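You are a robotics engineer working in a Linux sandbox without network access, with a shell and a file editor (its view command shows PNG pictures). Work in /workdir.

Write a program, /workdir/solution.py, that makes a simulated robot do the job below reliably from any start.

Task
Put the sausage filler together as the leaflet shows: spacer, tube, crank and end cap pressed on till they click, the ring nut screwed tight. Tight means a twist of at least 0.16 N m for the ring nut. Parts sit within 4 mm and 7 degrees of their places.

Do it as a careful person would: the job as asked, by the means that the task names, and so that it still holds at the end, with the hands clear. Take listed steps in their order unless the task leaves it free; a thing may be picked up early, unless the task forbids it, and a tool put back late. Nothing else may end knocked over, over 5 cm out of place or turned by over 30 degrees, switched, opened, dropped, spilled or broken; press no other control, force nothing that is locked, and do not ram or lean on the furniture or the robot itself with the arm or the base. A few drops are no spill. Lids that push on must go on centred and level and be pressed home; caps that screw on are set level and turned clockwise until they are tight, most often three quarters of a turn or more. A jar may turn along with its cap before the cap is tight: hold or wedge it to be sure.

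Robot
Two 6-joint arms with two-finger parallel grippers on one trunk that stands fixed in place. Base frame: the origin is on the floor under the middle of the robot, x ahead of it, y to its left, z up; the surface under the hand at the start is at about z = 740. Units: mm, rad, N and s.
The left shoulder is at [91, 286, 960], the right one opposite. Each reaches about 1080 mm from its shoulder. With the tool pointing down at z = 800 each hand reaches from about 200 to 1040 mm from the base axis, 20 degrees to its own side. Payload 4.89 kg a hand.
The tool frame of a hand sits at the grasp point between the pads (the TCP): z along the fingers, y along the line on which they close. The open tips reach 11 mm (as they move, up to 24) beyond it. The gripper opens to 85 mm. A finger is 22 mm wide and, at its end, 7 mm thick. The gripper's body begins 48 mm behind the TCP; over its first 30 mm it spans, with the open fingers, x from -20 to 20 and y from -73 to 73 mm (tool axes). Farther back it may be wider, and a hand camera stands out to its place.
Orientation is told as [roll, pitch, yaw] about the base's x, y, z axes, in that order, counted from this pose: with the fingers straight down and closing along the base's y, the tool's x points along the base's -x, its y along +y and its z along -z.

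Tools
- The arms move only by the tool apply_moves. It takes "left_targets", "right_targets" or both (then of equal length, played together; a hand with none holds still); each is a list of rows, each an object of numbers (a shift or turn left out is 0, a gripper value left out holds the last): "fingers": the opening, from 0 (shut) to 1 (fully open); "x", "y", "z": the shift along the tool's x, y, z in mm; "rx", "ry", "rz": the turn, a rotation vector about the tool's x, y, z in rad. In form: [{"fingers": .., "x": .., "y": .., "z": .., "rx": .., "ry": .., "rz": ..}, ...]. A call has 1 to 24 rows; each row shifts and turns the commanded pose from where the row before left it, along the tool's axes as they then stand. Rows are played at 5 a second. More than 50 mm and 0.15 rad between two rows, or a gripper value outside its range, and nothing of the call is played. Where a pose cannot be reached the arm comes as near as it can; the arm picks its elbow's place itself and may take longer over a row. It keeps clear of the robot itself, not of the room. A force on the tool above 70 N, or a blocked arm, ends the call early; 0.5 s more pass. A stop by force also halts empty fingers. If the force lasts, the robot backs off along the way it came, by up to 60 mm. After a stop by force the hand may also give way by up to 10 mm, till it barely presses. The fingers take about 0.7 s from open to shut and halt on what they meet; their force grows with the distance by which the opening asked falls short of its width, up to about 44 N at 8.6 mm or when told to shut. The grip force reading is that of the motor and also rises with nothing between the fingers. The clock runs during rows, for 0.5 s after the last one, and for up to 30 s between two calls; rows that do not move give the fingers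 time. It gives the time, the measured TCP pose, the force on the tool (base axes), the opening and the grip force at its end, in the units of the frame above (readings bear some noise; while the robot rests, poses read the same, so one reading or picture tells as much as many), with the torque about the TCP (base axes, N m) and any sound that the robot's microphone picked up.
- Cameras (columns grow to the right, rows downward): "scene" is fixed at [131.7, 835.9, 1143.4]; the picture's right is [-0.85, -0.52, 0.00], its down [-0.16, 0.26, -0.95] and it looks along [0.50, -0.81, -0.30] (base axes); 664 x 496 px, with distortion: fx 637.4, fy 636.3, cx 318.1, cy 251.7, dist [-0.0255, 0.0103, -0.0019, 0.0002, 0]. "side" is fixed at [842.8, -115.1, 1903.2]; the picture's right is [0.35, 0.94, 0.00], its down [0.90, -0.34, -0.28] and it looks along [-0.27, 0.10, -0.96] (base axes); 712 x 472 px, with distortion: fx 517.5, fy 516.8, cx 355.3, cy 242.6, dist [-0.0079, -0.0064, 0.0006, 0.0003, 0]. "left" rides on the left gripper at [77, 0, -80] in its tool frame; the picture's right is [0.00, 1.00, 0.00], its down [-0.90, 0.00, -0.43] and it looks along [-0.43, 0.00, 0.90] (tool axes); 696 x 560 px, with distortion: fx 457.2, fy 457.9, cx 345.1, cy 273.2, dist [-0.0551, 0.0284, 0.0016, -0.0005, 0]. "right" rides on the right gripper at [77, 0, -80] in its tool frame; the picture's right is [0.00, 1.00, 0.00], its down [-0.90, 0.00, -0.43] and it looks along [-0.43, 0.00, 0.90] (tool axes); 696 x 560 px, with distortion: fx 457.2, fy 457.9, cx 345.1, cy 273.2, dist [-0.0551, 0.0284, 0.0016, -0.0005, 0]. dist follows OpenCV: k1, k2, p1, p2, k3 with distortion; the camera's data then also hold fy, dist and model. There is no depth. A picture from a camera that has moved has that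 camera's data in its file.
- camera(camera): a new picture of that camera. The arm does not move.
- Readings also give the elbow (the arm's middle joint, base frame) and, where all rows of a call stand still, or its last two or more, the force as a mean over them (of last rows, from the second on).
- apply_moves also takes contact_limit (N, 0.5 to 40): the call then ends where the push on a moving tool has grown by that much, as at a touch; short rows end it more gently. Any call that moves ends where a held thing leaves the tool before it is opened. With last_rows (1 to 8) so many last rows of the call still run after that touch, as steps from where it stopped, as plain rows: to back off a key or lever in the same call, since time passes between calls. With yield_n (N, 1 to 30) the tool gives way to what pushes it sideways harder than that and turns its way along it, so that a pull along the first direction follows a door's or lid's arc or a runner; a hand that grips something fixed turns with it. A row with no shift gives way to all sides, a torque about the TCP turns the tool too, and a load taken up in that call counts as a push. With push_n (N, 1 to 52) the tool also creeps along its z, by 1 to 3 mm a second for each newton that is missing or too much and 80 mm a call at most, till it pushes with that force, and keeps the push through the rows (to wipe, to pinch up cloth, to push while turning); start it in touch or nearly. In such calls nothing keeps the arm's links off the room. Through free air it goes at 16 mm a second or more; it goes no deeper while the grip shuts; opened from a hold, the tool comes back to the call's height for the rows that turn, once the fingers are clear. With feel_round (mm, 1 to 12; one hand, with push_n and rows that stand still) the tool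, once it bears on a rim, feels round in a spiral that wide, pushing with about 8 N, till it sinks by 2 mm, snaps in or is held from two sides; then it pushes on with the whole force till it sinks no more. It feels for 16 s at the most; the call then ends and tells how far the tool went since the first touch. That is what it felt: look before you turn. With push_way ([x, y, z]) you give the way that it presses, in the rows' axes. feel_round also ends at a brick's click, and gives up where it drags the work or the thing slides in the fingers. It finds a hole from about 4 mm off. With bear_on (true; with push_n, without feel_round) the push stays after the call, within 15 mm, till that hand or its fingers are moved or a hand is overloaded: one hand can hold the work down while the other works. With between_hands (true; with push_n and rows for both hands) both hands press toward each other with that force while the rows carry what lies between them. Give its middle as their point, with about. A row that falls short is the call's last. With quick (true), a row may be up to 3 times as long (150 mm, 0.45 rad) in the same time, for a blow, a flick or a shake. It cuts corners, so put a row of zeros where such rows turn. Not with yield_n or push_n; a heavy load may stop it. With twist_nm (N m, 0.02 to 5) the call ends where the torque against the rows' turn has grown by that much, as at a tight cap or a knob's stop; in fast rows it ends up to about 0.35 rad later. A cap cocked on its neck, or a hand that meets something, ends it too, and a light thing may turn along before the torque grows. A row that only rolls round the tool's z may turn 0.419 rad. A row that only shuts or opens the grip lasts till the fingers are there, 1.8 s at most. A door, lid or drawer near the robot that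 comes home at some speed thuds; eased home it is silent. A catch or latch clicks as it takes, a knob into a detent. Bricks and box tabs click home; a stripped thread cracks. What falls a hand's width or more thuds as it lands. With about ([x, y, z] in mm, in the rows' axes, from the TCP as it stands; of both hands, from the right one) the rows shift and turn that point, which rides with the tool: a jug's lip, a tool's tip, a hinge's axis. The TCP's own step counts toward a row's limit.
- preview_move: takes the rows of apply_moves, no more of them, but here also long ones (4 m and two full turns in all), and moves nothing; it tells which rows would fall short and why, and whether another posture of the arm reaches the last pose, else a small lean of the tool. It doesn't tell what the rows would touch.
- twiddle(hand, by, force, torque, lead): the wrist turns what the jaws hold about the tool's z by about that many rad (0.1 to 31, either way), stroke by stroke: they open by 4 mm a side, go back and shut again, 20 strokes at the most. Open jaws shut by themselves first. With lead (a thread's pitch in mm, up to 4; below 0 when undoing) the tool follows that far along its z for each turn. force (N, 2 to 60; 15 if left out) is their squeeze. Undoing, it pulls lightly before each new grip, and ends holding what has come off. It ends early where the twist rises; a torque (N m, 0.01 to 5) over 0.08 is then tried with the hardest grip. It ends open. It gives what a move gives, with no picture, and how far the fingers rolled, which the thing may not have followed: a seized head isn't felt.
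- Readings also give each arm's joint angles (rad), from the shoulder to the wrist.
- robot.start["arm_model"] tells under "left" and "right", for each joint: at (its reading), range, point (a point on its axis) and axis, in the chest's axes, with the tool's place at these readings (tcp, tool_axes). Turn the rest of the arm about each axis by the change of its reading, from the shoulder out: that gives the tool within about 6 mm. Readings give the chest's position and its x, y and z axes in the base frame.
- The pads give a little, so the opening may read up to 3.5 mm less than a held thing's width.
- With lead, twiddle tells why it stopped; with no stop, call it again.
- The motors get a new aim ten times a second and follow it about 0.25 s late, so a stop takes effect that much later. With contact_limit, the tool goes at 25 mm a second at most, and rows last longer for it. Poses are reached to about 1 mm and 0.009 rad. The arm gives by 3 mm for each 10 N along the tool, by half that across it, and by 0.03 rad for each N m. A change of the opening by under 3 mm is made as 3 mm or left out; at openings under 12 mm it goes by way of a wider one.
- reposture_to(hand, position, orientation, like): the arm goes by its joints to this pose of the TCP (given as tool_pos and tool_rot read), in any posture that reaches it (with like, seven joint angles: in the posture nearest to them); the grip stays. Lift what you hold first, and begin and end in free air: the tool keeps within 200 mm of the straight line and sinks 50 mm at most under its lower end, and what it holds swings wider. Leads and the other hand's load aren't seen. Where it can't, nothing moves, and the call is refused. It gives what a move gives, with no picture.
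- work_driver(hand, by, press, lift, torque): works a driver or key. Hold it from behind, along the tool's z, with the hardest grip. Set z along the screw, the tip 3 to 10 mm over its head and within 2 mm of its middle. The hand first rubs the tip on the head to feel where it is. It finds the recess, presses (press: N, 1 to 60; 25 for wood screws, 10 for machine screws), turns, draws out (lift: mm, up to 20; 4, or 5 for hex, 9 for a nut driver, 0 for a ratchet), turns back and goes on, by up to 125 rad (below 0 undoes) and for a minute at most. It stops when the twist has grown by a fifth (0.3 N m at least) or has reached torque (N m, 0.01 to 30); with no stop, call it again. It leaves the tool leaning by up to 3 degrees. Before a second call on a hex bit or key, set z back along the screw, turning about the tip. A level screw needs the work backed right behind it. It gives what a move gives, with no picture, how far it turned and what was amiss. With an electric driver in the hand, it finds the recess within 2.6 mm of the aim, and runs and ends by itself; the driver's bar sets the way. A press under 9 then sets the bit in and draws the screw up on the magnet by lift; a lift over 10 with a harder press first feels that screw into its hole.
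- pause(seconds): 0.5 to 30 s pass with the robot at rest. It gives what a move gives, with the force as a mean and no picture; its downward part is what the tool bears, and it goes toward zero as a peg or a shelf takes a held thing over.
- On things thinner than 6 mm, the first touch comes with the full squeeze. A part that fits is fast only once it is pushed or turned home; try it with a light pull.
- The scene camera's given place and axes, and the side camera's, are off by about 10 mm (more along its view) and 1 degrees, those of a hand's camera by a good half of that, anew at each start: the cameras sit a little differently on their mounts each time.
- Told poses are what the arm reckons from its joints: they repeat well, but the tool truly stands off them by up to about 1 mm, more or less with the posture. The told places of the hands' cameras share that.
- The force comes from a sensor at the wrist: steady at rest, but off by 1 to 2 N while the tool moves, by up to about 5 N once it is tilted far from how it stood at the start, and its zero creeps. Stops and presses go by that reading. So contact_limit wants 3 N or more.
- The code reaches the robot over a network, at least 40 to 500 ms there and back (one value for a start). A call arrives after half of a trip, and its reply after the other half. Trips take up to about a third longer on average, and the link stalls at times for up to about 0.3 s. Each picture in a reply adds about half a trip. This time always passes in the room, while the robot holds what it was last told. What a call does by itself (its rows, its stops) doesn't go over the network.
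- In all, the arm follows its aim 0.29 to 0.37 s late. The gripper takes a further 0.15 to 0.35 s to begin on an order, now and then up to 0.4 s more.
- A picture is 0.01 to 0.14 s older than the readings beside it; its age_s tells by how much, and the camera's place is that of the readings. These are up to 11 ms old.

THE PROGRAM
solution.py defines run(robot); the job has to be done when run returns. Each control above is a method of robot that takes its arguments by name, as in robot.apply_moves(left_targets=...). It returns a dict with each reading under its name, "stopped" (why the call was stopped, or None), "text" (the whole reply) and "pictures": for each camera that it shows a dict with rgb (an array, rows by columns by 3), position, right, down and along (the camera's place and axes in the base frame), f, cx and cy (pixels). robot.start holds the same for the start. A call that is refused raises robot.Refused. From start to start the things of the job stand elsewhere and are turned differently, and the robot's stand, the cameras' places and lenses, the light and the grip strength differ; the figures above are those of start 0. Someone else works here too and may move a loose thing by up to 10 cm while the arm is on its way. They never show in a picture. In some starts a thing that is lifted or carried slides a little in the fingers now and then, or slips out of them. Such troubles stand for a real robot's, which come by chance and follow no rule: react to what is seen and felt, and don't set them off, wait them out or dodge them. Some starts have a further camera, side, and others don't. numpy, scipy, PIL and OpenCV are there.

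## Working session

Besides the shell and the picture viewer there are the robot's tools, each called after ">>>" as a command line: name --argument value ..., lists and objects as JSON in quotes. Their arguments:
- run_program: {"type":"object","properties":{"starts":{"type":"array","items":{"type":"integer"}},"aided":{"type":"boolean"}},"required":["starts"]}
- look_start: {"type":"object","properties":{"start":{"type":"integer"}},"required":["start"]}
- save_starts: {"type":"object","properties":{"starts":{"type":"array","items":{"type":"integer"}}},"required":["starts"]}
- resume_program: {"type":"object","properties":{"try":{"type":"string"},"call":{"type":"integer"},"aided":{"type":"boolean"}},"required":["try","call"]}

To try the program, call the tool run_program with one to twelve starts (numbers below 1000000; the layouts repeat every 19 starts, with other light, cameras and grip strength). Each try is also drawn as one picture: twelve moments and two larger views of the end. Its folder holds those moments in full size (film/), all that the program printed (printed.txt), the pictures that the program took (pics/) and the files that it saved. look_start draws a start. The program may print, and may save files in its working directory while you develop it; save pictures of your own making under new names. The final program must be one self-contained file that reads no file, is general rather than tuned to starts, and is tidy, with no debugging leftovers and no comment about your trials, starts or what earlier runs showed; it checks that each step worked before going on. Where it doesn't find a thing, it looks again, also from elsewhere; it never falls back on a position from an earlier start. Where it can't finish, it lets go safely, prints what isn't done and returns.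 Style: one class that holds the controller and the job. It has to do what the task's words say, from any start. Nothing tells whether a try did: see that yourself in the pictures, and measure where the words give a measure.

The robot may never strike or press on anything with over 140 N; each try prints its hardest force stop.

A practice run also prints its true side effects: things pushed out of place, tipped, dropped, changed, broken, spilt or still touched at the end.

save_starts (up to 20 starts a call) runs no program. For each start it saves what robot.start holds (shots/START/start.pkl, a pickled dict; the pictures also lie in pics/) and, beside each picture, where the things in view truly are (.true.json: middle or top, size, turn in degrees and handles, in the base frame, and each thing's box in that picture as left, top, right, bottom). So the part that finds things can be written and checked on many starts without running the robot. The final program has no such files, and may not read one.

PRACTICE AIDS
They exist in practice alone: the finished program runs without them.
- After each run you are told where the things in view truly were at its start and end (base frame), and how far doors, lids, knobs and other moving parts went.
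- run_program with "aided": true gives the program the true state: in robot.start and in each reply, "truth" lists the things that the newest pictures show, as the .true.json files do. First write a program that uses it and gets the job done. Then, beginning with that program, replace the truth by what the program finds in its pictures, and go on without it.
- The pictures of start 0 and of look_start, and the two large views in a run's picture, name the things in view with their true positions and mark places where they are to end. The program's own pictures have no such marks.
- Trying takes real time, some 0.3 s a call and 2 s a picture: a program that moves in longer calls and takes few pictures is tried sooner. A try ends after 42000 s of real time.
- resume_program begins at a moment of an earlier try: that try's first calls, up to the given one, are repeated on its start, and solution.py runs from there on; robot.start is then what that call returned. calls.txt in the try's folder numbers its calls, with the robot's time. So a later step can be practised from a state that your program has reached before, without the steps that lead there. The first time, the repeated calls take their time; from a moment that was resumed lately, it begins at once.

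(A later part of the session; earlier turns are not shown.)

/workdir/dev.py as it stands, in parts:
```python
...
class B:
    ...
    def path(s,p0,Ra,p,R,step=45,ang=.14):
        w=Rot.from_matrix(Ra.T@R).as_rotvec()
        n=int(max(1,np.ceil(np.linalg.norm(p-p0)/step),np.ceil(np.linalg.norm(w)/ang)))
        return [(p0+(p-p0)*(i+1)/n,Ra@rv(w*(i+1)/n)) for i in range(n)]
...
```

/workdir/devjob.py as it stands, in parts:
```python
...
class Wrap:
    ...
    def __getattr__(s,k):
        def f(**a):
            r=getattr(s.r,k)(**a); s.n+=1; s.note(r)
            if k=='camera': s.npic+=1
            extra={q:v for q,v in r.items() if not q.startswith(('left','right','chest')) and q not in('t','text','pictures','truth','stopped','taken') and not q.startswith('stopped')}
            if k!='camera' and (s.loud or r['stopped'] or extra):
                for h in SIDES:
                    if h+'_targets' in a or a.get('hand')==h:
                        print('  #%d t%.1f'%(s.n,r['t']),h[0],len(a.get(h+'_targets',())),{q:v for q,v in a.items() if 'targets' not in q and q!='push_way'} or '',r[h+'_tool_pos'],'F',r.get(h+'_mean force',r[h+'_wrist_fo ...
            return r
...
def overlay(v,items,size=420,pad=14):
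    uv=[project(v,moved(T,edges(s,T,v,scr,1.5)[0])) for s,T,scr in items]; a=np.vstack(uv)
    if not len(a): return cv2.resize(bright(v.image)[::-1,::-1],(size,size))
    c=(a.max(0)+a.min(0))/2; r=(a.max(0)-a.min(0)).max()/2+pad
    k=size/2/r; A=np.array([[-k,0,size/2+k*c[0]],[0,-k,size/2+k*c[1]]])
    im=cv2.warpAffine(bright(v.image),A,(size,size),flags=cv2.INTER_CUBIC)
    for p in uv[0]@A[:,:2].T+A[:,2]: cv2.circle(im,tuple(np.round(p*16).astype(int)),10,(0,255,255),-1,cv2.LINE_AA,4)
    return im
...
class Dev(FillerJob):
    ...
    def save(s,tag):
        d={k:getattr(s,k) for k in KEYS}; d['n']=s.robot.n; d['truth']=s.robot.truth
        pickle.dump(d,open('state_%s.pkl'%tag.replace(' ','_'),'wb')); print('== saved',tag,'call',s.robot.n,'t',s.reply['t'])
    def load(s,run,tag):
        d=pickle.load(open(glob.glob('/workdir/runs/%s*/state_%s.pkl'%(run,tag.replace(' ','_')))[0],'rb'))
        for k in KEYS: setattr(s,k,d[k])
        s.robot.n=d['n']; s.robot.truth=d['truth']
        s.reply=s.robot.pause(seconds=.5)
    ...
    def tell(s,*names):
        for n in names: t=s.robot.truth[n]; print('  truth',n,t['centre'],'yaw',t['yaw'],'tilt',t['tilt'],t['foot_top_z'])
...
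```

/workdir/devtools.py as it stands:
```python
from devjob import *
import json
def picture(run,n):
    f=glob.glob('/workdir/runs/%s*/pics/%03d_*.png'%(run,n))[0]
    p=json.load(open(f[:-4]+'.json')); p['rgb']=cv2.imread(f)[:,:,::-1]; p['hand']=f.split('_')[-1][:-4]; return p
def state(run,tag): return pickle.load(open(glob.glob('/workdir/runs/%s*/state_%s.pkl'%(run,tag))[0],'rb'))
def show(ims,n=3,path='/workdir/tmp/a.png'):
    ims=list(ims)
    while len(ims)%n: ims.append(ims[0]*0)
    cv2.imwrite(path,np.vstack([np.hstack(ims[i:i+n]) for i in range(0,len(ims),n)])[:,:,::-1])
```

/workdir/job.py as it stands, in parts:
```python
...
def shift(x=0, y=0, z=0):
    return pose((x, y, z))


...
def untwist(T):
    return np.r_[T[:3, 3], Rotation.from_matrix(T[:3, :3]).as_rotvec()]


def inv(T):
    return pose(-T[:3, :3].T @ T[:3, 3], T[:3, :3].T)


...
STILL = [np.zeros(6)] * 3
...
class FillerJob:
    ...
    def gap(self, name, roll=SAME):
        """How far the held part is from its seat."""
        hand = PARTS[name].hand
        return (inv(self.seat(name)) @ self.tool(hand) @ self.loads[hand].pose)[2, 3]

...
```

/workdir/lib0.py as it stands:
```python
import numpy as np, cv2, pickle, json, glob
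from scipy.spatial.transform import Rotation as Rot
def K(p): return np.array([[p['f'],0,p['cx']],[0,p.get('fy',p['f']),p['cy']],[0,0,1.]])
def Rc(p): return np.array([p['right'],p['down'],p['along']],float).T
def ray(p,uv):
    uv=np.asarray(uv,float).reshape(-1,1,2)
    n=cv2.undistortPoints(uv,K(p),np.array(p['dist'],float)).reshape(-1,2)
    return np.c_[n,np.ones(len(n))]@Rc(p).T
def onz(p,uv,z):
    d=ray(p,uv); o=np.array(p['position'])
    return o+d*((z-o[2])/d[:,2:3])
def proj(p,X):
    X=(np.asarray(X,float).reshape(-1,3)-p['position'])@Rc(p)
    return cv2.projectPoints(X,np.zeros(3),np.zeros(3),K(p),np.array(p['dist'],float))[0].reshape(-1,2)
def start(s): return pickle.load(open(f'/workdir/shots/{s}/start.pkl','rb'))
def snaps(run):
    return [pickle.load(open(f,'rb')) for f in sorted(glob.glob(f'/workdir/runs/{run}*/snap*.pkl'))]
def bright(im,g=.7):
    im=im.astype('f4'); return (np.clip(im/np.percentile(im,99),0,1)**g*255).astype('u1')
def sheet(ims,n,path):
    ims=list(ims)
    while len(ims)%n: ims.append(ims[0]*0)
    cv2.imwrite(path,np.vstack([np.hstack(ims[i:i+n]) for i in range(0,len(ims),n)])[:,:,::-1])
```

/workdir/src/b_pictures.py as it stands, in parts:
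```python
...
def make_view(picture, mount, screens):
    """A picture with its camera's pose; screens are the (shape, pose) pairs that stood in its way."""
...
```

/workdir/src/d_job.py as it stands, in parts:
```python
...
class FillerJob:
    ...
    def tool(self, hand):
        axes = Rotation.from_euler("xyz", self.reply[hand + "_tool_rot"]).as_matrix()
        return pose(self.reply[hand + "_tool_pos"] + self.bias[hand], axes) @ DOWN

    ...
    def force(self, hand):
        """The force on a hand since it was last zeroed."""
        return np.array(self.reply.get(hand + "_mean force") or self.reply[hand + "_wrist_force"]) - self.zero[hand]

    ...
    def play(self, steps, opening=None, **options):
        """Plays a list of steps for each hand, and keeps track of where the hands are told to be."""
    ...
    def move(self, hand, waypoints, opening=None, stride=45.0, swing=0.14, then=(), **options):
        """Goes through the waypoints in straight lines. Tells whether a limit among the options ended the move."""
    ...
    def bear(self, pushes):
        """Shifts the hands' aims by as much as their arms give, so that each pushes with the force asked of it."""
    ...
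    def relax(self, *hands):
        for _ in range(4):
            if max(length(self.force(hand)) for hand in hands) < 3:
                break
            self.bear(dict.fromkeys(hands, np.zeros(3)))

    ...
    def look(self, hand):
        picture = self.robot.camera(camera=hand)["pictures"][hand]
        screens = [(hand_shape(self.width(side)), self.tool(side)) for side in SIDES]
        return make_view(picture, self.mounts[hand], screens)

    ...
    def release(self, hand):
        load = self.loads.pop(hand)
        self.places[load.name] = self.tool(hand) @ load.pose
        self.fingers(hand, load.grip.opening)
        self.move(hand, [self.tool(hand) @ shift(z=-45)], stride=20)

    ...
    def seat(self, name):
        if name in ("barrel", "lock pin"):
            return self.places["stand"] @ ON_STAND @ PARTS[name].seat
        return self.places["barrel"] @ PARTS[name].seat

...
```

View /workdir/tmp/a.png

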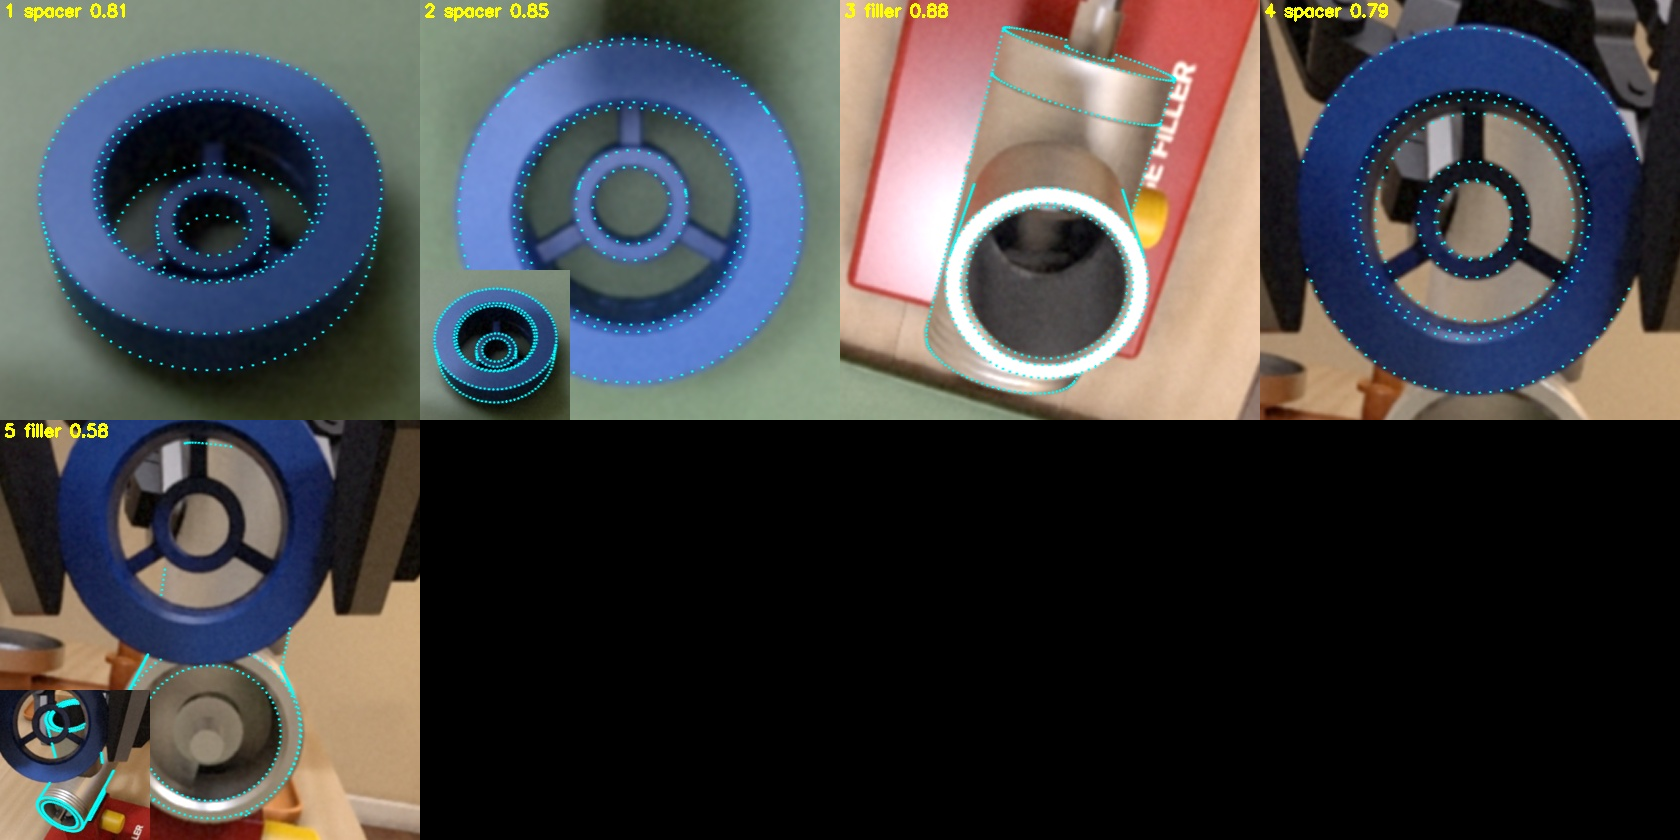

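View /workdir/runs/010_start8/film.png

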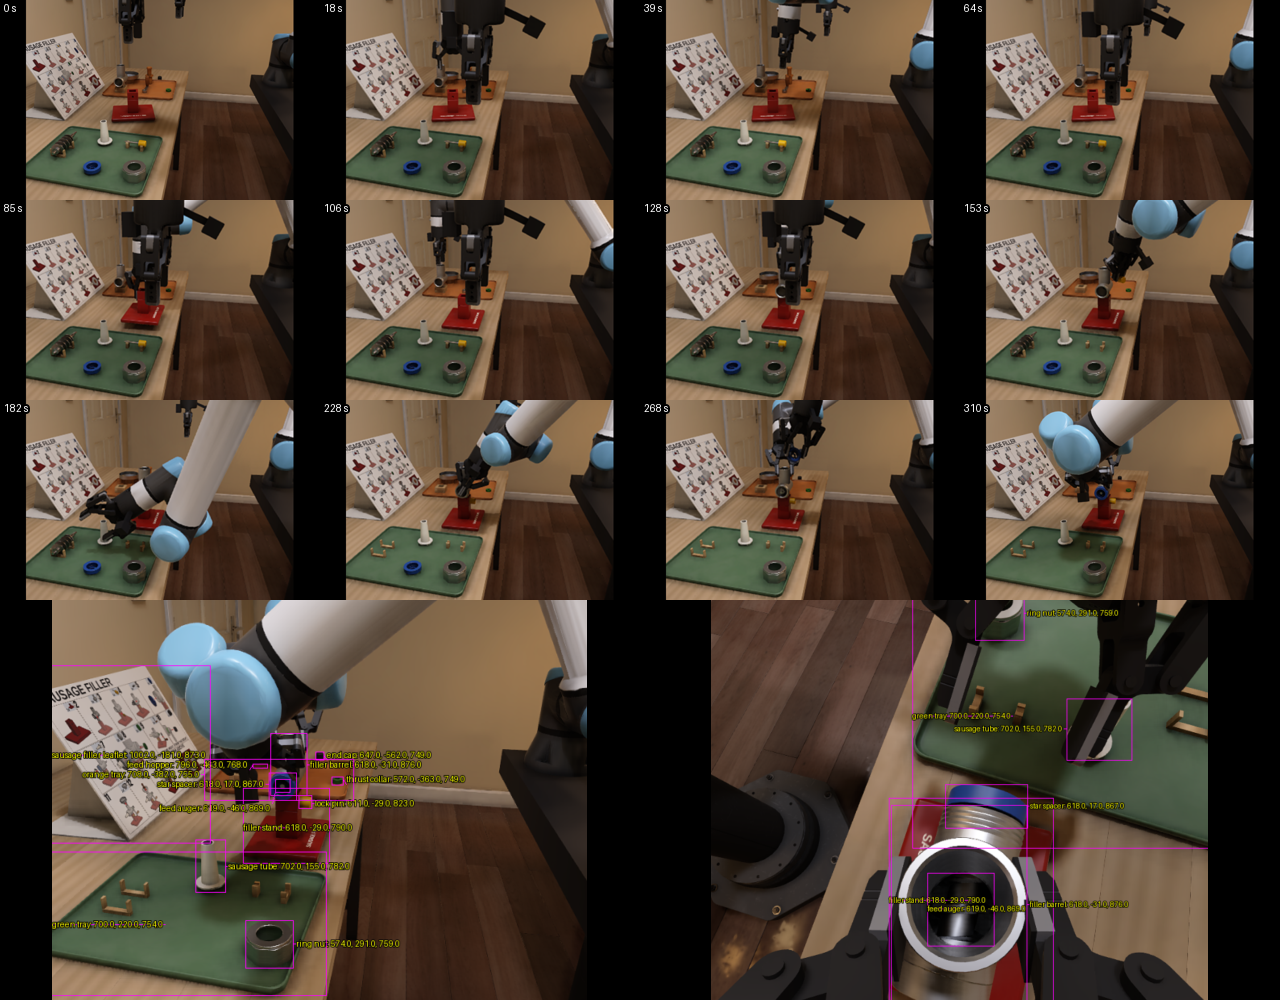

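```bash
cd /workdir && grep -il "sound\|click\|thud" runs/*/* 2>/dev/null | head; ls runs/010_start8 runs/010_start8/pics | head -80; cat runs/010_start8/calls.txt | tail -30
```

```text
runs/004_start8/snap050.pkl
runs/004_start8/snap066.pkl
runs/004_start8/snap073.pkl
runs/006_start8/state_barrel.pkl
runs/006_start8/state_offered.pkl
runs/006_start8/state_seen.pkl
runs/006_start8/state_stand.pkl
runs/007_start8/state_barrel.pkl
runs/007_start8/state_seen.pkl
runs/007_start8/state_stand.pkl
runs/010_start8:
calls.txt
film
film.png
fit001.jpg
fit002.jpg
fit003.jpg
fit004.jpg
fit005.jpg
pics
printed.txt
solution.py
state_held_spacer.pkl
state_offered_spacer.pkl
state_spacer.pkl
state_steady.pkl
state_touch_spacer.pkl

runs/010_start8/pics:
145_left.json
145_left.png
148_left.json
148_left.png
151_left.json
151_left.png
158_right.json
158_right.png
165_left.json
165_left.png
167_left.json
167_left.png
171_left.json
171_left.png
173_left.json
173_left.png
176_left.json
176_left.png
178_left.json
178_left.png
180_left.json
180_left.png
182_left.json
182_left.png
184_left.json
184_left.png
186_left.json
186_left.png
194_left.json
194_left.png
130 262.8 s apply_moves
131 268.5 s apply_moves
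132 268.8 s camera
133 271.8 s apply_moves
134 272.1 s camera
135 274.3 s apply_moves
136 276.3 s apply_moves
137 279.6 s apply_moves
138 279.9 s camera
139 282.2 s apply_moves
140 282.4 s camera
141 284.8 s apply_moves
142 285.0 s camera
143 287.3 s apply_moves
144 287.6 s camera
145 289.9 s apply_moves
146 290.2 s camera
147 292.5 s apply_moves
148 292.8 s camera
149 295.1 s apply_moves
150 295.4 s camera
151 297.7 s apply_moves
152 297.9 s camera
153 300.2 s apply_moves
154 302.4 s apply_moves
155 304.5 s apply_moves
156 306.6 s apply_moves
157 308.1 s apply_moves
158 309.6 s apply_moves
159 309.9 s camera
```

```bash
cd /workdir && cat > solution.py <<'EOF'
import sys; sys.path.insert(0,'/workdir')
from devjob import *
def run(robot):
    j=Dev(robot); j.load('010','offered spacer')
    n='spacer'
    j.robot.loud=True
    start=j.tool('left'); way=-j.seat(n)[:3,2]; g0=j.gap(n)
    at=lambda g: shift(*((g0-g)*way))@start
    j.move('left',[at(-3)],stride=1.5,contact_limit=6); print('gap',j.gap(n)); print(list(j.reply)); print(j.reply['text'])
    j.look('right')
    for g in (2,1,0,-1,-2,-3,-4,-5,-6):
        j.play({'left':[untwist(inv(j.aims['left'])@at(g))]+STILL}); j.aims['left']=at(g)
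        print(g,'gap',j.gap(n),j.force('left'),j.force('right'),[l for l in j.reply['text'].split('\n') if not l.startswith(('left','right','chest','t:'))])
        j.look('right'); j.tell(n,'barrel','stand')
EOF
```

```text
(no output)
```

>>> resume_program --try "010_start8" --call 136 --aided true

```text
start 8: the program ran to its end; ended at 301 s after 21 calls; force stops 0; side effects: sf barrel is still touched; sf spacer is still touched; picture: runs/011_start8/film.png
truly, at the start (base frame, mm): filler stand middle [673.0, -73.0, 790.0], turned -164.0 degrees; filler barrel middle [797.0, -324.0, 807.0], turned -87.0 degrees; lock pin middle [605.0, 164.0, 763.0], turned -93.0 degrees; feed auger middle [805.0, 206.0, 767.0], turned -3.0 degrees; thrust collar middle [572.0, -363.0, 749.0], turned -102.0 degrees; feed hopper middle [796.0, -463.0, 768.0], turned -162.0 degrees; meat pusher middle [686.0, -462.0, 789.0], turned 125.0 degrees; star spacer middle [687.0, 289.0, 752.0], turned -37.0 degrees; sausage tube middle [703.0, 155.0, 782.0], turned -93.0 degrees; ring nut middle [575.0, 291.0, 759.0], turned -175.0 degrees; hand crank middle [683.0, -359.0, 774.0], turned -89.0 degrees; end cap middle [647.0, -562.0, 749.0], turned 48.0 degrees; green tray middle [701.0, 220.0, 754.0], turned -93.0 degrees; orange tray middle [708.0, -382.0, 755.0], turned -89.0 degrees
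truly, at the end (base frame, mm): filler stand middle [618.0, -29.0, 790.0], turned -90.0 degrees; filler barrel middle [619.0, -34.0, 875.0], turned -88.0 degrees; lock pin middle [611.0, -29.0, 823.0], turned -90.0 degrees; feed auger middle [619.0, -49.0, 867.0], turned 3.0 degrees; thrust collar middle [572.0, -363.0, 749.0], turned -102.0 degrees; feed hopper middle [796.0, -463.0, 768.0], turned -162.0 degrees; meat pusher middle [686.0, -462.0, 789.0], turned 125.0 degrees; star spacer middle [619.0, 14.0, 868.0], turned -180.0 degrees; sausage tube middle [702.0, 155.0, 782.0], turned -93.0 degrees; ring nut middle [574.0, 291.0, 759.0], turned -175.0 degrees; hand crank middle [683.0, -359.0, 774.0], turned -89.0 degrees; end cap middle [647.0, -562.0, 749.0], turned 48.0 degrees; green tray middle [700.0, 220.0, 754.0], turned -93.0 degrees; orange tray middle [708.0, -382.0, 755.0], turned -89.0 degrees; sausage filler leaflet middle [1002.0, -181.0, 873.0], turned -90.0 degrees
7271463458 [-0.38  8.35  1.78] [-0.84 -1.55 -0.45] []
  truth spacer [619.0, 14.0, 868.0] yaw -180.0 tilt 90 [839.0, 896.0]
  truth barrel [619.0, -34.0, 875.0] yaw -91.0 tilt 90 [811.0, 938.0]
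  truth stand [618.0, -29.0, 790.0] yaw -90.0 tilt 0 [740.0, 840.0]
  #146 t289.6 l 4  [620.1, 34.6, 876.1] F [-1.06, 10.19, -0.13] T [-0.12, -0.08, -0.18] w 44.8  
-1 gap 2.5800745586727842 [-1.46 11.03  2.01] [-0.76 -2.04 -0.47] []
  truth spacer [619.0, 14.0, 868.0] yaw -180.0 tilt 90 [839.0, 896.0]
  truth barrel [619.0, -34.0, 875.0] yaw -89.0 tilt 90 [811.0, 938.0]
  truth stand [618.0, -29.0, 790.0] yaw -90.0 tilt 0 [740.0, 840.0]
  #148 t291.7 l 4  [620.0, 34.6, 876.2] F [-0.07, 12.95, -0.2] T [-0.08, -0.14, -0.13] w 44.8  
-2 gap 2.5945718339093027 [-0.47 13.79  1.94] [-0.9  -2.7  -0.49] []
  truth spacer [619.0, 14.0, 868.0] yaw -180.0 tilt 90 [839.0, 897.0]
  truth barrel [619.0, -34.0, 875.0] yaw -89.0 tilt 90 [811.0, 938.0]
  truth stand [618.0, -29.0, 790.0] yaw -90.0 tilt 0 [740.0, 840.0]
  #150 t293.9 l 4  [619.9, 34.5, 876.1] F [-0.06, 13.34, -0.27] T [-0.08, -0.1, -0.16] w 44.8  
-3 gap 2.4953721052907056 [-0.46 14.18  1.87] [-0.91 -2.9  -0.54] []
  truth spacer [619.0, 14.0, 868.0] yaw -180.0 tilt 90 [839.0, 897.0]
  truth barrel [619.0, -34.0, 875.0] yaw -90.0 tilt 90 [811.0, 938.0]
  truth stand [618.0, -29.0, 790.0] yaw -90.0 tilt 0 [740.0, 840.0]
  #152 t296.0 l 4  [620.0, 34.5, 876.3] F [-0.52, 16.1, -0.2] T [-0.07, -0.1, -0.17] w 44.8  
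-4 gap 2.5015555389376196 [-0.92 16.94  1.94] [-0.98 -3.44 -0.47] []
  truth spacer [619.0, 14.0, 868.0] yaw -180.0 tilt 90 [839.0, 897.0]
  truth barrel [619.0, -34.0, 875.0] yaw -90.0 tilt 90 [811.0, 938.0]
  truth stand [618.0, -29.0, 790.0] yaw -90.0 tilt 0 [740.0, 840.0]
  #154 t298.2 l 4  [620.2, 34.2, 876.3] F [-1.44, 18.87, -0.02] T [-0.05, -0.06, -0.21] w 44.8  
-5 gap 2.2149764410497994 [-1.84 19.71  2.12] [-0.97 -4.03 -0.45] []
  truth spacer [619.0, 14.0, 868.0] yaw -180.0 tilt 90 [839.0, 897.0]
  truth barrel [619.0, -34.0, 875.0] yaw -90.0 tilt 90 [811.0, 938.0]
  truth stand [618.0, -29.0, 790.0] yaw -90.0 tilt 0 [740.0, 840.0]
  #156 t300.3 l 4  [620.3, 34.1, 876.5] F [-2.58, 21.66, 0.25] T [-0.03, -0.09, -0.21] w 44.8  
-6 gap 2.1285748509141733 [-2.98 22.5   2.39] [-1.   -4.62 -0.53] []
  truth spacer [619.0, 14.0, 868.0] yaw -180.0 tilt 90 [839.0, 897.0]
  truth barrel [619.0, -34.0, 875.0] yaw -89.0 tilt 90 [811.0, 938.0]
  truth stand [618.0, -29.0, 790.0] yaw -90.0 tilt 0 [740.0, 840.0]
```

```bash
cd /workdir && head -45 runs/011_start8/printed.txt | cut -c1-400; ls runs/011_start8/pics; cat > tmp/v.py <<'EOF'
import sys; sys.path.insert(0,'/workdir')
from devtools import *
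s=state('010','offered_spacer')
fs=sorted(glob.glob('/workdir/runs/011*/pics/*right.png'))
ims=[]
for f in (fs[0],fs[-1]):
    p=picture('011',int(os.path.basename(f)[:3])); v=make_view(p,s['mounts']['right'],[])
    B=s['places']['barrel']
    ims.append(overlay(v,[(PARTS['spacer'],B@PARTS['spacer'].seat,[(PARTS['barrel'],B)])],800,30))
show(ims,2)
EOF
python tmp/v.py
```

```text
  #138 t280.9 l 13 {'contact_limit': 6} [619.9, 34.9, 876.0] F [0.1, 0.1, -2.0] T [-0.12, -0.11, -0.08] w 44.8 stopped in row 13 (left hand): CONTACT 
gap 2.864317329452021
['stopped', 'text', 't', 'left_tool_pos', 'left_tool_rot', 'left_wrist_force', 'left_torque', 'left_gripper_width', 'left_finger_force', 'left_joint angles', 'left_elbow', 'right_tool_pos', 'right_tool_rot', 'right_wrist_force', 'right_torque', 'right_gripper_width', 'right_finger_force', 'right_joint angles', 'right_elbow', "left joints allow a turn about the tool's z of", 'chest position', 'ches
t: 280.9
left_tool_pos: [619.9, 34.9, 876.0]
left_tool_rot: [-0.25, -0.789, -1.382]
left_wrist_force: [0.1, 0.1, -2.0]
left_torque: [-0.12, -0.11, -0.08]
left_gripper_width: 44.8
left_finger_force: 46.4
left_joint angles: [0.127, 0.569, 0.0, 1.775, 2.313, 0.752, -1.372]
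left_elbow: [286.0, 384.0, 1317.8]
right_tool_pos: [621.2, -45.6, 929.5]
right_tool_rot: [0.005, 0.78, -1.304]
right_wrist_force: [-1.2, -2.6, 0.7]
right_torque: [0.08, -0.15, -0.03]
right_gripper_width: 38.4
right_finger_force: 46.9
right_joint angles: [0.124, 0.496, 0.0, 1.669, 2.03, 0.801, 1.374]
right_elbow: [260.0, -387.9, 1334.1]
left joints allow a turn about the tool's z of: [1.571, -4.363]
chest position: [0.1, -0.3, 959.8]
chest axes: [[1.0, 0.0, 0.0], [0.0, 1.0, 0.0], [0.0, 0.0, 1.0]]
stopped in row 13 (left hand): the force on the tool changed by as much as was asked; the commanded pose now lies on the row's line, as far along as the tool got
  #140 t283.0 l 4  [619.6, 34.8, 876.0] F [1.15, 1.91, -0.44] T [-0.16, -0.09, -0.12] w 44.8  
2 gap 2.768654356013858 [0.75 2.75 1.7 ] [-0.79 -0.87 -0.3 ] []
  truth spacer [619.0, 14.0, 868.0] yaw -180.0 tilt 90 [839.0, 896.0]
  truth barrel [619.0, -34.0, 875.0] yaw 146.0 tilt 90 [811.0, 938.0]
  truth stand [618.0, -29.0, 790.0] yaw -90.0 tilt 0 [740.0, 840.0]
  #142 t285.3 l 4  [619.7, 34.8, 876.0] F [0.95, 4.54, -0.35] T [-0.17, -0.13, -0.1] w 44.8  
1 gap 2.768097751088469 [0.55 5.38 1.79] [-0.83 -1.19 -0.41] []
  truth spacer [619.0, 14.0, 868.0] yaw -180.0 tilt 90 [839.0, 896.0]
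  truth barrel [619.0, -34.0, 875.0] yaw -64.0 tilt 90 [811.0, 938.0]
  truth stand [618.0, -29.0, 790.0] yaw -90.0 tilt 0 [740.0, 840.0]
  #144 t287.4 l 4  [619.8, 34.7, 876.0] F [0.02, 7.51, -0.36] T [-0.12, -0.08, -0.17] w 44.8  
0 gap 2.6818007271463458 [-0.38  8.35  1.78] [-0.84 -1.55 -0.45] []
  truth spacer [619.0, 14.0, 868.0] yaw -180.0 tilt 90 [839.0, 896.0]
  truth barrel [619.0, -34.0, 875.0] yaw -91.0 tilt 90 [811.0, 938.0]
  truth stand [618.0, -29.0, 790.0] yaw -90.0 tilt 0 [740.0, 840.0]
  #146 t289.6 l 4  [620.1, 34.6, 876.1] F [-1.06, 10.19, -0.13] T [-0.12, -0.08, -0.18] w 44.8  
-1 gap 2.5800745586727842 [-1.46 11.03  2.01] [-0.76 -2.04 -0.47] []
  truth spacer [619.0, 14.0, 868.0] yaw -180.0 tilt 90 [839.0, 896.0]
  truth barrel [619.0, -34.0, 875.0] yaw -89.0 tilt 90 [811.0, 938.0]
  truth stand [618.0, -29.0, 790.0] yaw -90.0 tilt 0 [740.0, 840.0]
  #148 t291.7 l 4  [620.0, 34.6, 876.2] F [-0.07, 12.95, -0.2] T [-0.08, -0.14, -0.13] w 44.8  
174_right.json
174_right.png
176_right.json
176_right.png
178_right.json
178_right.png
180_right.json
180_right.png
183_right.json
183_right.png
185_right.json
185_right.png
187_right.json
187_right.png
189_right.json
189_right.png
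191_right.json
191_right.png
193_right.json
193_right.png
```

View /workdir/tmp/a.png

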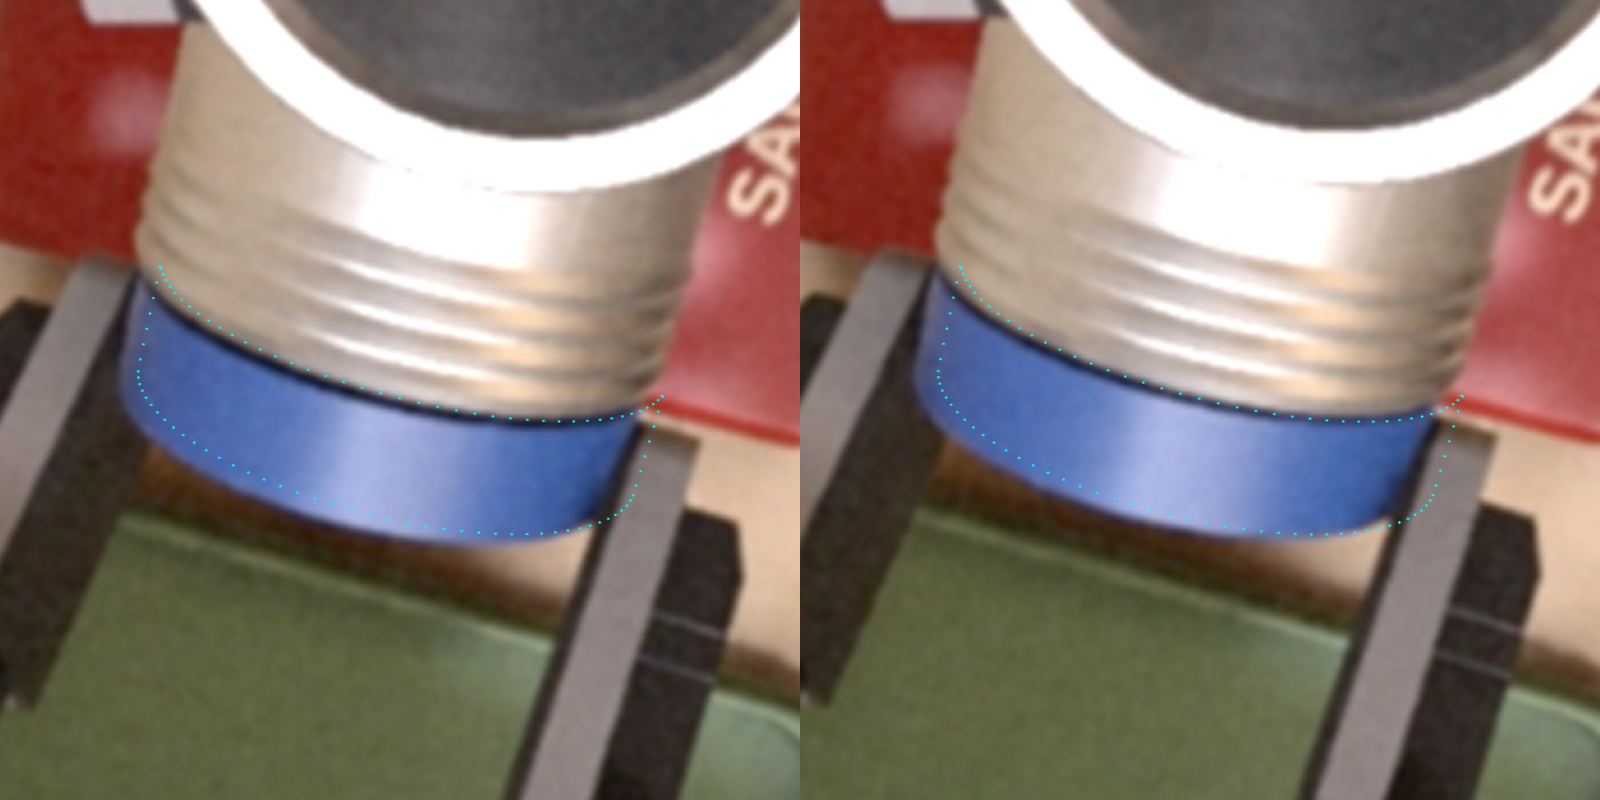

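```bash
cd /workdir && ls runs/010_start8/film; python -c "
import cv2,glob
fs=sorted(glob.glob('runs/010_start8/film/*'))
for f in fs: print(f,cv2.imread(f).shape if f.endswith(('png','jpg')) else '')
"; grep -n "sound\|click" -i runs/010_start8/printed.txt | head; python - <<'EOF'
import pickle,re
d=open('/workdir/runs/004_start8/snap050.pkl','rb').read()
print([d[m.start()-30:m.end()+30] for m in re.finditer(rb'(?i)sound|click|thud',d)][:3])
EOF
```

```text
00_0s.png
01_18s.png
02_39s.png
03_64s.png
04_85s.png
05_106s.png
06_128s.png
07_153s.png
08_182s.png
09_228s.png
10_268s.png
11_310s.png
runs/010_start8/film/00_0s.png (400, 640, 3)
runs/010_start8/film/01_18s.png (400, 640, 3)
runs/010_start8/film/02_39s.png (400, 640, 3)
runs/010_start8/film/03_64s.png (400, 640, 3)
runs/010_start8/film/04_85s.png (400, 640, 3)
runs/010_start8/film/05_106s.png (400, 640, 3)
runs/010_start8/film/06_128s.png (400, 640, 3)
runs/010_start8/film/07_153s.png (400, 640, 3)
runs/010_start8/film/08_182s.png (400, 640, 3)
runs/010_start8/film/09_228s.png (400, 640, 3)
runs/010_start8/film/10_268s.png (400, 640, 3)
runs/010_start8/film/11_310s.png (400, 640, 3)
[b'RB2M=.J;,H8+F8.ZLEiYTiVRePLcNIcLIcKGcKGbKGaJEbJFaJE`IEaIEaHC^C@]B']
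```

```bash
cd /workdir && python - <<'EOF'
import re
s=open('devjob.py').read()
s=s.replace("""            if k!='camera' and (s.loud""","""            odd=[l for l in r['text'].split('\\n') if not l.startswith(('left','right','chest','t:','stopped in row'))]
            if odd and k!='camera': extra['TEXT']=odd
            if k!='camera' and (s.loud""")
open('devjob.py','w').write(s)
EOF
cat > solution.py <<'EOF'
import sys; sys.path.insert(0,'/workdir')
from devjob import *
def run(robot):
    j=Dev(robot); j.load('010','touch spacer')
    n='spacer'
    j.robot.loud=True
    way=-j.seat(n)[:3,2]
    for f in (15,25,30,35,40,45,50,55,58,58):
        j.bear({'left':f*way,'right':-0.62*f*way}); print(f,'gap',j.gap(n),j.force('left'),j.force('right'))
        j.look('right'); j.tell(n,'barrel','stand')
    j.relax('left','right'); print('gap',j.gap(n))
    j.release('left'); j.look('right'); j.tell(n,'barrel','stand')
    j.save(n)
EOF
```

```text
(no output)
```

>>> resume_program --try "010_start8" --call 138 --aided true

```text
start 8: the program ran to its end; ended at 319 s after 28 calls; force stops 0; side effects: sf barrel is still touched; picture: runs/012_start8/film.png
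truly, at the start (base frame, mm): filler stand middle [673.0, -73.0, 790.0], turned -164.0 degrees; filler barrel middle [797.0, -324.0, 807.0], turned -87.0 degrees; lock pin middle [605.0, 164.0, 763.0], turned -93.0 degrees; feed auger middle [805.0, 206.0, 767.0], turned -3.0 degrees; thrust collar middle [572.0, -363.0, 749.0], turned -102.0 degrees; feed hopper middle [796.0, -463.0, 768.0], turned -162.0 degrees; meat pusher middle [686.0, -462.0, 789.0], turned 125.0 degrees; star spacer middle [687.0, 289.0, 752.0], turned -37.0 degrees; sausage tube middle [703.0, 155.0, 782.0], turned -93.0 degrees; ring nut middle [575.0, 291.0, 759.0], turned -175.0 degrees; hand crank middle [683.0, -359.0, 774.0], turned -89.0 degrees; end cap middle [647.0, -562.0, 749.0], turned 48.0 degrees; green tray middle [701.0, 220.0, 754.0], turned -93.0 degrees; orange tray middle [708.0, -382.0, 755.0], turned -89.0 degrees
truly, at the end (base frame, mm): filler stand middle [619.0, -29.0, 790.0], turned -90.0 degrees; filler barrel middle [618.0, -31.0, 876.0], turned 109.0 degrees; lock pin middle [611.0, -29.0, 823.0], turned -91.0 degrees; feed auger middle [618.0, -46.0, 869.0], turned -28.0 degrees; thrust collar middle [572.0, -363.0, 749.0], turned -102.0 degrees; feed hopper middle [796.0, -463.0, 768.0], turned -162.0 degrees; meat pusher middle [686.0, -462.0, 789.0], turned 125.0 degrees; star spacer middle [618.0, 17.0, 867.0], turned -179.0 degrees; sausage tube middle [702.0, 155.0, 782.0], turned -93.0 degrees; ring nut middle [574.0, 291.0, 759.0], turned -175.0 degrees; hand crank middle [683.0, -359.0, 774.0], turned -89.0 degrees; end cap middle [647.0, -562.0, 749.0], turned 48.0 degrees; green tray middle [700.0, 220.0, 754.0], turned -93.0 degrees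; orange tray middle [708.0, -382.0, 755.0], turned -89.0 degrees; sausage filler leaflet middle [1002.0, -181.0, 873.0], turned -90.0 degrees
6 r 6  [620.3, -39.3, 930.1] F [-3.69, -20.51, 6.15] T [-0.3, 0.06, 0.03] w 38.4  
55 gap -9.164317938612335 [-0.46 26.44  0.59] [ -3.63 -19.41   4.85]
  truth spacer [619.0, 16.0, 867.0] yaw -179.0 tilt 92 [838.0, 896.0]
  truth barrel [619.0, -32.0, 876.0] yaw 96.0 tilt 92 [811.0, 940.0]
  truth stand [619.0, -29.0, 790.0] yaw -90.0 tilt 0 [740.0, 840.0]
  #156 t304.2 l 6  [619.1, 15.4, 873.3] F [1.28, 25.42, 1.81] T [-0.25, 0.41, -0.27] w 44.8  
  #156 t304.2 r 6  [619.5, -37.1, 930.4] F [-3.98, -23.08, 5.97] T [-0.21, -0.11, 0.06] w 38.4  
58 gap -16.579230935028704 [ 0.88 26.26  3.95] [ -3.92 -21.98   4.67]
  truth spacer [618.0, 17.0, 866.0] yaw -179.0 tilt 93 [838.0, 895.0]
  truth barrel [619.0, -31.0, 876.0] yaw 102.0 tilt 93 [810.0, 942.0]
  truth stand [619.0, -29.0, 790.0] yaw -90.0 tilt 0 [740.0, 840.0]
  #158 t306.8 l 6  [619.0, 9.3, 872.4] F [0.78, 27.24, 2.85] T [-0.1, 0.27, -0.53] w 44.8  
  #158 t306.8 r 6  [618.7, -34.4, 929.7] F [-1.97, -24.97, 5.14] T [-0.35, -0.13, -0.02] w 38.4  
58 gap -22.694467906023068 [ 0.38 28.08  4.99] [ -1.91 -23.87   3.84]
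  truth spacer [618.0, 17.0, 866.0] yaw -179.0 tilt 93 [838.0, 895.0]
  truth barrel [619.0, -31.0, 876.0] yaw 102.0 tilt 93 [810.0, 942.0]
  truth stand [619.0, -29.0, 790.0] yaw -90.0 tilt 0 [740.0, 840.0]
  #160 t309.3 l 6  [618.6, 9.1, 872.5] F [1.39, 8.37, -4.33] T [-0.06, -0.23, -0.37] w 44.8  
  #160 t309.3 r 6  [618.2, -34.7, 929.6] F [-2.71, -10.26, 1.72] T [-0.18, 0.15, 0.18] w 38.4  
  #161 t311.4 l 6  [618.2, 8.8, 872.4] F [-0.16, 2.22, -3.98] T [0.04, 0.07, -0.38] w 44.8  
  #161 t311.4 r 6  [617.5, -35.1, 929.9] F [-1.48, -4.51, 0.7] T [-0.07, -0.26, 0.17] w 38.4  
  #162 t313.5 l 6  [618.3, 8.9, 872.4] F [0.92, 0.0, -2.33] T [-0.23, -0.01, 0.12] w 44.8  
  #162 t313.5 r 6  [617.4, -35.0, 930.0] F [-1.81, -4.71, -0.1] T [0.08, -0.29, -0.32] w 38.4  
  #163 t315.6 l 6  [618.1, 8.8, 872.5] F [1.37, -0.56, -4.6] T [-0.17, 0.25, -0.29] w 44.8  
  #163 t315.6 r 6  [617.3, -35.3, 930.0] F [-2.48, -3.89, -0.68] T [0.23, -0.39, 0.1] w 38.4  
gap -23.2002014299538
  #164 t317.2 l 1  [618.2, 8.5, 872.8] F [0.11, -0.67, -2.92] T [-0.15, -0.13, 0.01] w 59.2  
  #165 t318.7 l 3  [623.5, 40.8, 903.8] F [0.0, -1.6, -1.9] T [-0.05, -0.14, -0.08] w 59.2  
  truth spacer [618.0, 17.0, 867.0] yaw -179.0 tilt 93 [838.0, 895.0]
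  truth barrel [618.0, -31.0, 876.0] yaw 109.0 tilt 93 [810.0, 942.0]
  truth stand [619.0, -29.0, 790.0] yaw -90.0 tilt 0 [740.0, 840.0]
== saved spacer call 166 t 318.7
```

```bash
cd /workdir && cut -c1-250 runs/012_start8/printed.txt | head -90
```

```text
  #140 t283.4 l 6  [619.9, 34.8, 876.2] F [0.1, 8.2, -0.31] T [-0.13, -0.05, -0.18] w 44.8  
  #140 t283.4 r 6  [621.2, -45.7, 929.4] F [-1.02, -7.51, 2.82] T [0.16, -0.17, -0.01] w 38.4  
15 gap 2.7807586334740257 [-0.3   9.04  1.83] [-0.96 -6.41  1.52]
  truth spacer [619.0, 14.0, 868.0] yaw -180.0 tilt 90 [839.0, 896.0]
  truth barrel [619.0, -34.0, 875.0] yaw 90.0 tilt 90 [811.0, 938.0]
  truth stand [618.0, -29.0, 790.0] yaw -90.0 tilt 0 [740.0, 840.0]
  #142 t286.0 l 6  [620.0, 34.8, 876.1] F [-0.72, 17.31, 1.76] T [-0.17, -0.04, -0.21] w 44.8  
  #142 t286.0 r 6  [621.2, -45.5, 929.5] F [-0.74, -12.92, 2.51] T [0.06, -0.17, 0.09] w 38.4  
25 gap 2.794809967870009 [-1.12 18.15  3.9 ] [ -0.68 -11.82   1.21]
  truth spacer [619.0, 14.0, 867.0] yaw -180.0 tilt 90 [839.0, 896.0]
  truth barrel [619.0, -34.0, 875.0] yaw 90.0 tilt 90 [811.0, 938.0]
  truth stand [618.0, -29.0, 790.0] yaw -90.0 tilt 0 [740.0, 840.0]
  #144 t288.6 l 6  [620.1, 34.7, 876.1] F [-1.28, 25.28, 1.83] T [-0.02, -0.07, -0.15] w 44.8  
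  #144 t288.6 r 6  [621.2, -45.3, 929.6] F [-0.62, -16.43, 2.26] T [0.08, -0.16, -0.03] w 38.4  
30 gap 2.725886776480685 [-1.68 26.12  3.97] [ -0.56 -15.33   0.96]
  truth spacer [619.0, 14.0, 867.0] yaw -180.0 tilt 90 [839.0, 896.0]
  truth barrel [619.0, -33.0, 875.0] yaw 90.0 tilt 90 [811.0, 938.0]
  truth stand [618.0, -29.0, 790.0] yaw -90.0 tilt 0 [740.0, 840.0]
  #146 t291.2 l 6  [620.3, 33.9, 875.9] F [-1.93, 27.04, 1.47] T [0.02, -0.09, -0.16] w 44.8  
  #146 t291.2 r 6  [621.0, -45.0, 929.8] F [-0.91, -19.15, 4.42] T [0.02, -0.02, 0.0] w 38.4  
35 gap 1.9399631490018727 [-2.33 27.88  3.61] [ -0.85 -18.05   3.12]
  truth spacer [619.0, 14.0, 867.0] yaw -180.0 tilt 90 [838.0, 896.0]
  truth barrel [619.0, -33.0, 875.0] yaw 90.0 tilt 90 [811.0, 938.0]
  truth stand [618.0, -29.0, 790.0] yaw -90.0 tilt 0 [740.0, 840.0]
  #148 t293.9 l 6  [620.0, 32.0, 875.4] F [0.66, 27.16, 0.95] T [0.03, 0.02, -0.28] w 44.8  
  #148 t293.9 r 6  [621.3, -44.5, 929.9] F [-0.86, -21.28, 4.86] T [-0.19, -0.12, -0.1] w 38.4  
40 gap 0.0344856855831388 [ 0.26 28.    3.09] [ -0.8  -20.18   3.56]
  truth spacer [619.0, 15.0, 867.0] yaw -180.0 tilt 91 [838.0, 896.0]
  truth barrel [619.0, -33.0, 875.0] yaw 90.0 tilt 91 [811.0, 939.0]
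  truth stand [618.0, -29.0, 790.0] yaw -90.0 tilt 0 [740.0, 840.0]
  #150 t296.4 l 6  [620.1, 32.0, 875.4] F [-1.26, 37.11, 1.76] T [0.05, -0.04, -0.44] w 44.8  
  #150 t296.4 r 6  [621.2, -44.4, 929.9] F [-0.78, -24.76, 4.55] T [-0.23, -0.18, 0.01] w 38.4  
45 gap 0.06181784637279719 [-1.66 37.95  3.9 ] [ -0.72 -23.66   3.25]
  truth spacer [619.0, 15.0, 867.0] yaw -180.0 tilt 91 [838.0, 896.0]
  truth barrel [619.0, -33.0, 875.0] yaw 90.0 tilt 91 [811.0, 939.0]
  truth stand [618.0, -29.0, 790.0] yaw -90.0 tilt 0 [740.0, 840.0]
  #152 t299.1 l 6  [620.0, 30.7, 875.5] F [-1.09, 43.79, 1.87] T [0.15, 0.0, 0.26] w 45.1  
  #152 t299.1 r 6  [620.7, -41.9, 929.8] F [-2.95, -25.8, 2.7] T [-0.31, -0.03, -0.08] w 38.4  
50 gap -1.2262226925624233 [-1.49 44.63  4.01] [ -2.89 -24.7    1.4 ]
  truth spacer [618.0, 16.0, 867.0] yaw -179.0 tilt 92 [838.0, 896.0]
  truth barrel [619.0, -32.0, 875.0] yaw 98.0 tilt 92 [811.0, 940.0]
  truth stand [619.0, -29.0, 790.0] yaw -90.0 tilt 0 [740.0, 840.0]
  #154 t301.6 l 6  [619.6, 22.8, 874.4] F [-0.06, 25.6, -1.55] T [-0.07, 0.29, -0.15] w 45.1  
  #154 t301.6 r 6  [620.3, -39.3, 930.1] F [-3.69, -20.51, 6.15] T [-0.3, 0.06, 0.03] w 38.4  
55 gap -9.164317938612335 [-0.46 26.44  0.59] [ -3.63 -19.41   4.85]
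  truth spacer [619.0, 16.0, 867.0] yaw -179.0 tilt 92 [838.0, 896.0]
  truth barrel [619.0, -32.0, 876.0] yaw 96.0 tilt 92 [811.0, 940.0]
  truth stand [619.0, -29.0, 790.0] yaw -90.0 tilt 0 [740.0, 840.0]
  #156 t304.2 l 6  [619.1, 15.4, 873.3] F [1.28, 25.42, 1.81] T [-0.25, 0.41, -0.27] w 44.8  
  #156 t304.2 r 6  [619.5, -37.1, 930.4] F [-3.98, -23.08, 5.97] T [-0.21, -0.11, 0.06] w 38.4  
58 gap -16.579230935028704 [ 0.88 26.26  3.95] [ -3.92 -21.98   4.67]
  truth spacer [618.0, 17.0, 866.0] yaw -179.0 tilt 93 [838.0, 895.0]
  truth barrel [619.0, -31.0, 876.0] yaw 102.0 tilt 93 [810.0, 942.0]
  truth stand [619.0, -29.0, 790.0] yaw -90.0 tilt 0 [740.0, 840.0]
  #158 t306.8 l 6  [619.0, 9.3, 872.4] F [0.78, 27.24, 2.85] T [-0.1, 0.27, -0.53] w 44.8  
  #158 t306.8 r 6  [618.7, -34.4, 929.7] F [-1.97, -24.97, 5.14] T [-0.35, -0.13, -0.02] w 38.4  
58 gap -22.694467906023068 [ 0.38 28.08  4.99] [ -1.91 -23.87   3.84]
  truth spacer [618.0, 17.0, 866.0] yaw -179.0 tilt 93 [838.0, 895.0]
  truth barrel [619.0, -31.0, 876.0] yaw 102.0 tilt 93 [810.0, 942.0]
  truth stand [619.0, -29.0, 790.0] yaw -90.0 tilt 0 [740.0, 840.0]
  #160 t309.3 l 6  [618.6, 9.1, 872.5] F [1.39, 8.37, -4.33] T [-0.06, -0.23, -0.37] w 44.8  
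  #160 t309.3 r 6  [618.2, -34.7, 929.6] F [-2.71, -10.26, 1.72] T [-0.18, 0.15, 0.18] w 38.4  
  #161 t311.4 l 6  [618.2, 8.8, 872.4] F [-0.16, 2.22, -3.98] T [0.04, 0.07, -0.38] w 44.8  
  #161 t311.4 r 6  [617.5, -35.1, 929.9] F [-1.48, -4.51, 0.7] T [-0.07, -0.26, 0.17] w 38.4  
  #162 t313.5 l 6  [618.3, 8.9, 872.4] F [0.92, 0.0, -2.33] T [-0.23, -0.01, 0.12] w 44.8  
  #162 t313.5 r 6  [617.4, -35.0, 930.0] F [-1.81, -4.71, -0.1] T [0.08, -0.29, -0.32] w 38.4  
  #163 t315.6 l 6  [618.1, 8.8, 872.5] F [1.37, -0.56, -4.6] T [-0.17, 0.25, -0.29] w 44.8  
  #163 t315.6 r 6  [617.3, -35.3, 930.0] F [-2.48, -3.89, -0.68] T [0.23, -0.39, 0.1] w 38.4  
gap -23.2002014299538
  #164 t317.2 l 1  [618.2, 8.5, 872.8] F [0.11, -0.67, -2.92] T [-0.15, -0.13, 0.01] w 59.2  
  #165 t318.7 l 3  [623.5, 40.8, 903.8] F [0.0, -1.6, -1.9] T [-0.05, -0.14, -0.08] w 59.2  
  truth spacer [618.0, 17.0, 867.0] yaw -179.0 tilt 93 [838.0, 895.0]
  truth barrel [618.0, -31.0, 876.0] yaw 109.0 tilt 93 [810.0, 942.0]
  truth stand [619.0, -29.0, 790.0] yaw -90.0 tilt 0 [740.0, 840.0]
== saved spacer call 166 t 318.7
```

```bash
cd /workdir && cat > solution.py <<'EOF'
import sys; sys.path.insert(0,'/workdir')
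from devjob import *
def run(robot):
    j=Dev(robot); j.load('010','touch spacer')
    n='spacer'
    j.robot.loud=True
    start=j.tool('left'); way=-j.seat(n)[:3,2]; g0=j.gap(n)
    at=lambda g: shift(*((g0-g)*way))@start
    def go(g):
        j.play({'left':[untwist(inv(j.aims['left'])@at(g))]+STILL}); j.aims['left']=at(g)
        print(g,'gap',j.gap(n),j.force('left'),j.force('right'))
    for g in (3.5,4.5,6,8,4,2): go(g)
    j.look('left'); j.tell(n,'auger','barrel')
    r=j.robot.apply_moves(left_targets=[{}]*5,push_n=24,push_way=list(way@start[:3,:3]),feel_round=3); j.reply=r; print(r['text'][-500:]); print('gap',j.gap(n))
    j.aims['left']=j.tool('left')
    j.look('right'); j.tell(n,'auger','barrel')
    start=j.tool('left'); g0=j.gap(n)
    for g in (g0+1,g0+2,g0+3,g0+5): go(g)
    j.look('right'); j.tell(n,'auger','barrel')
EOF
```

```text
(no output)
```

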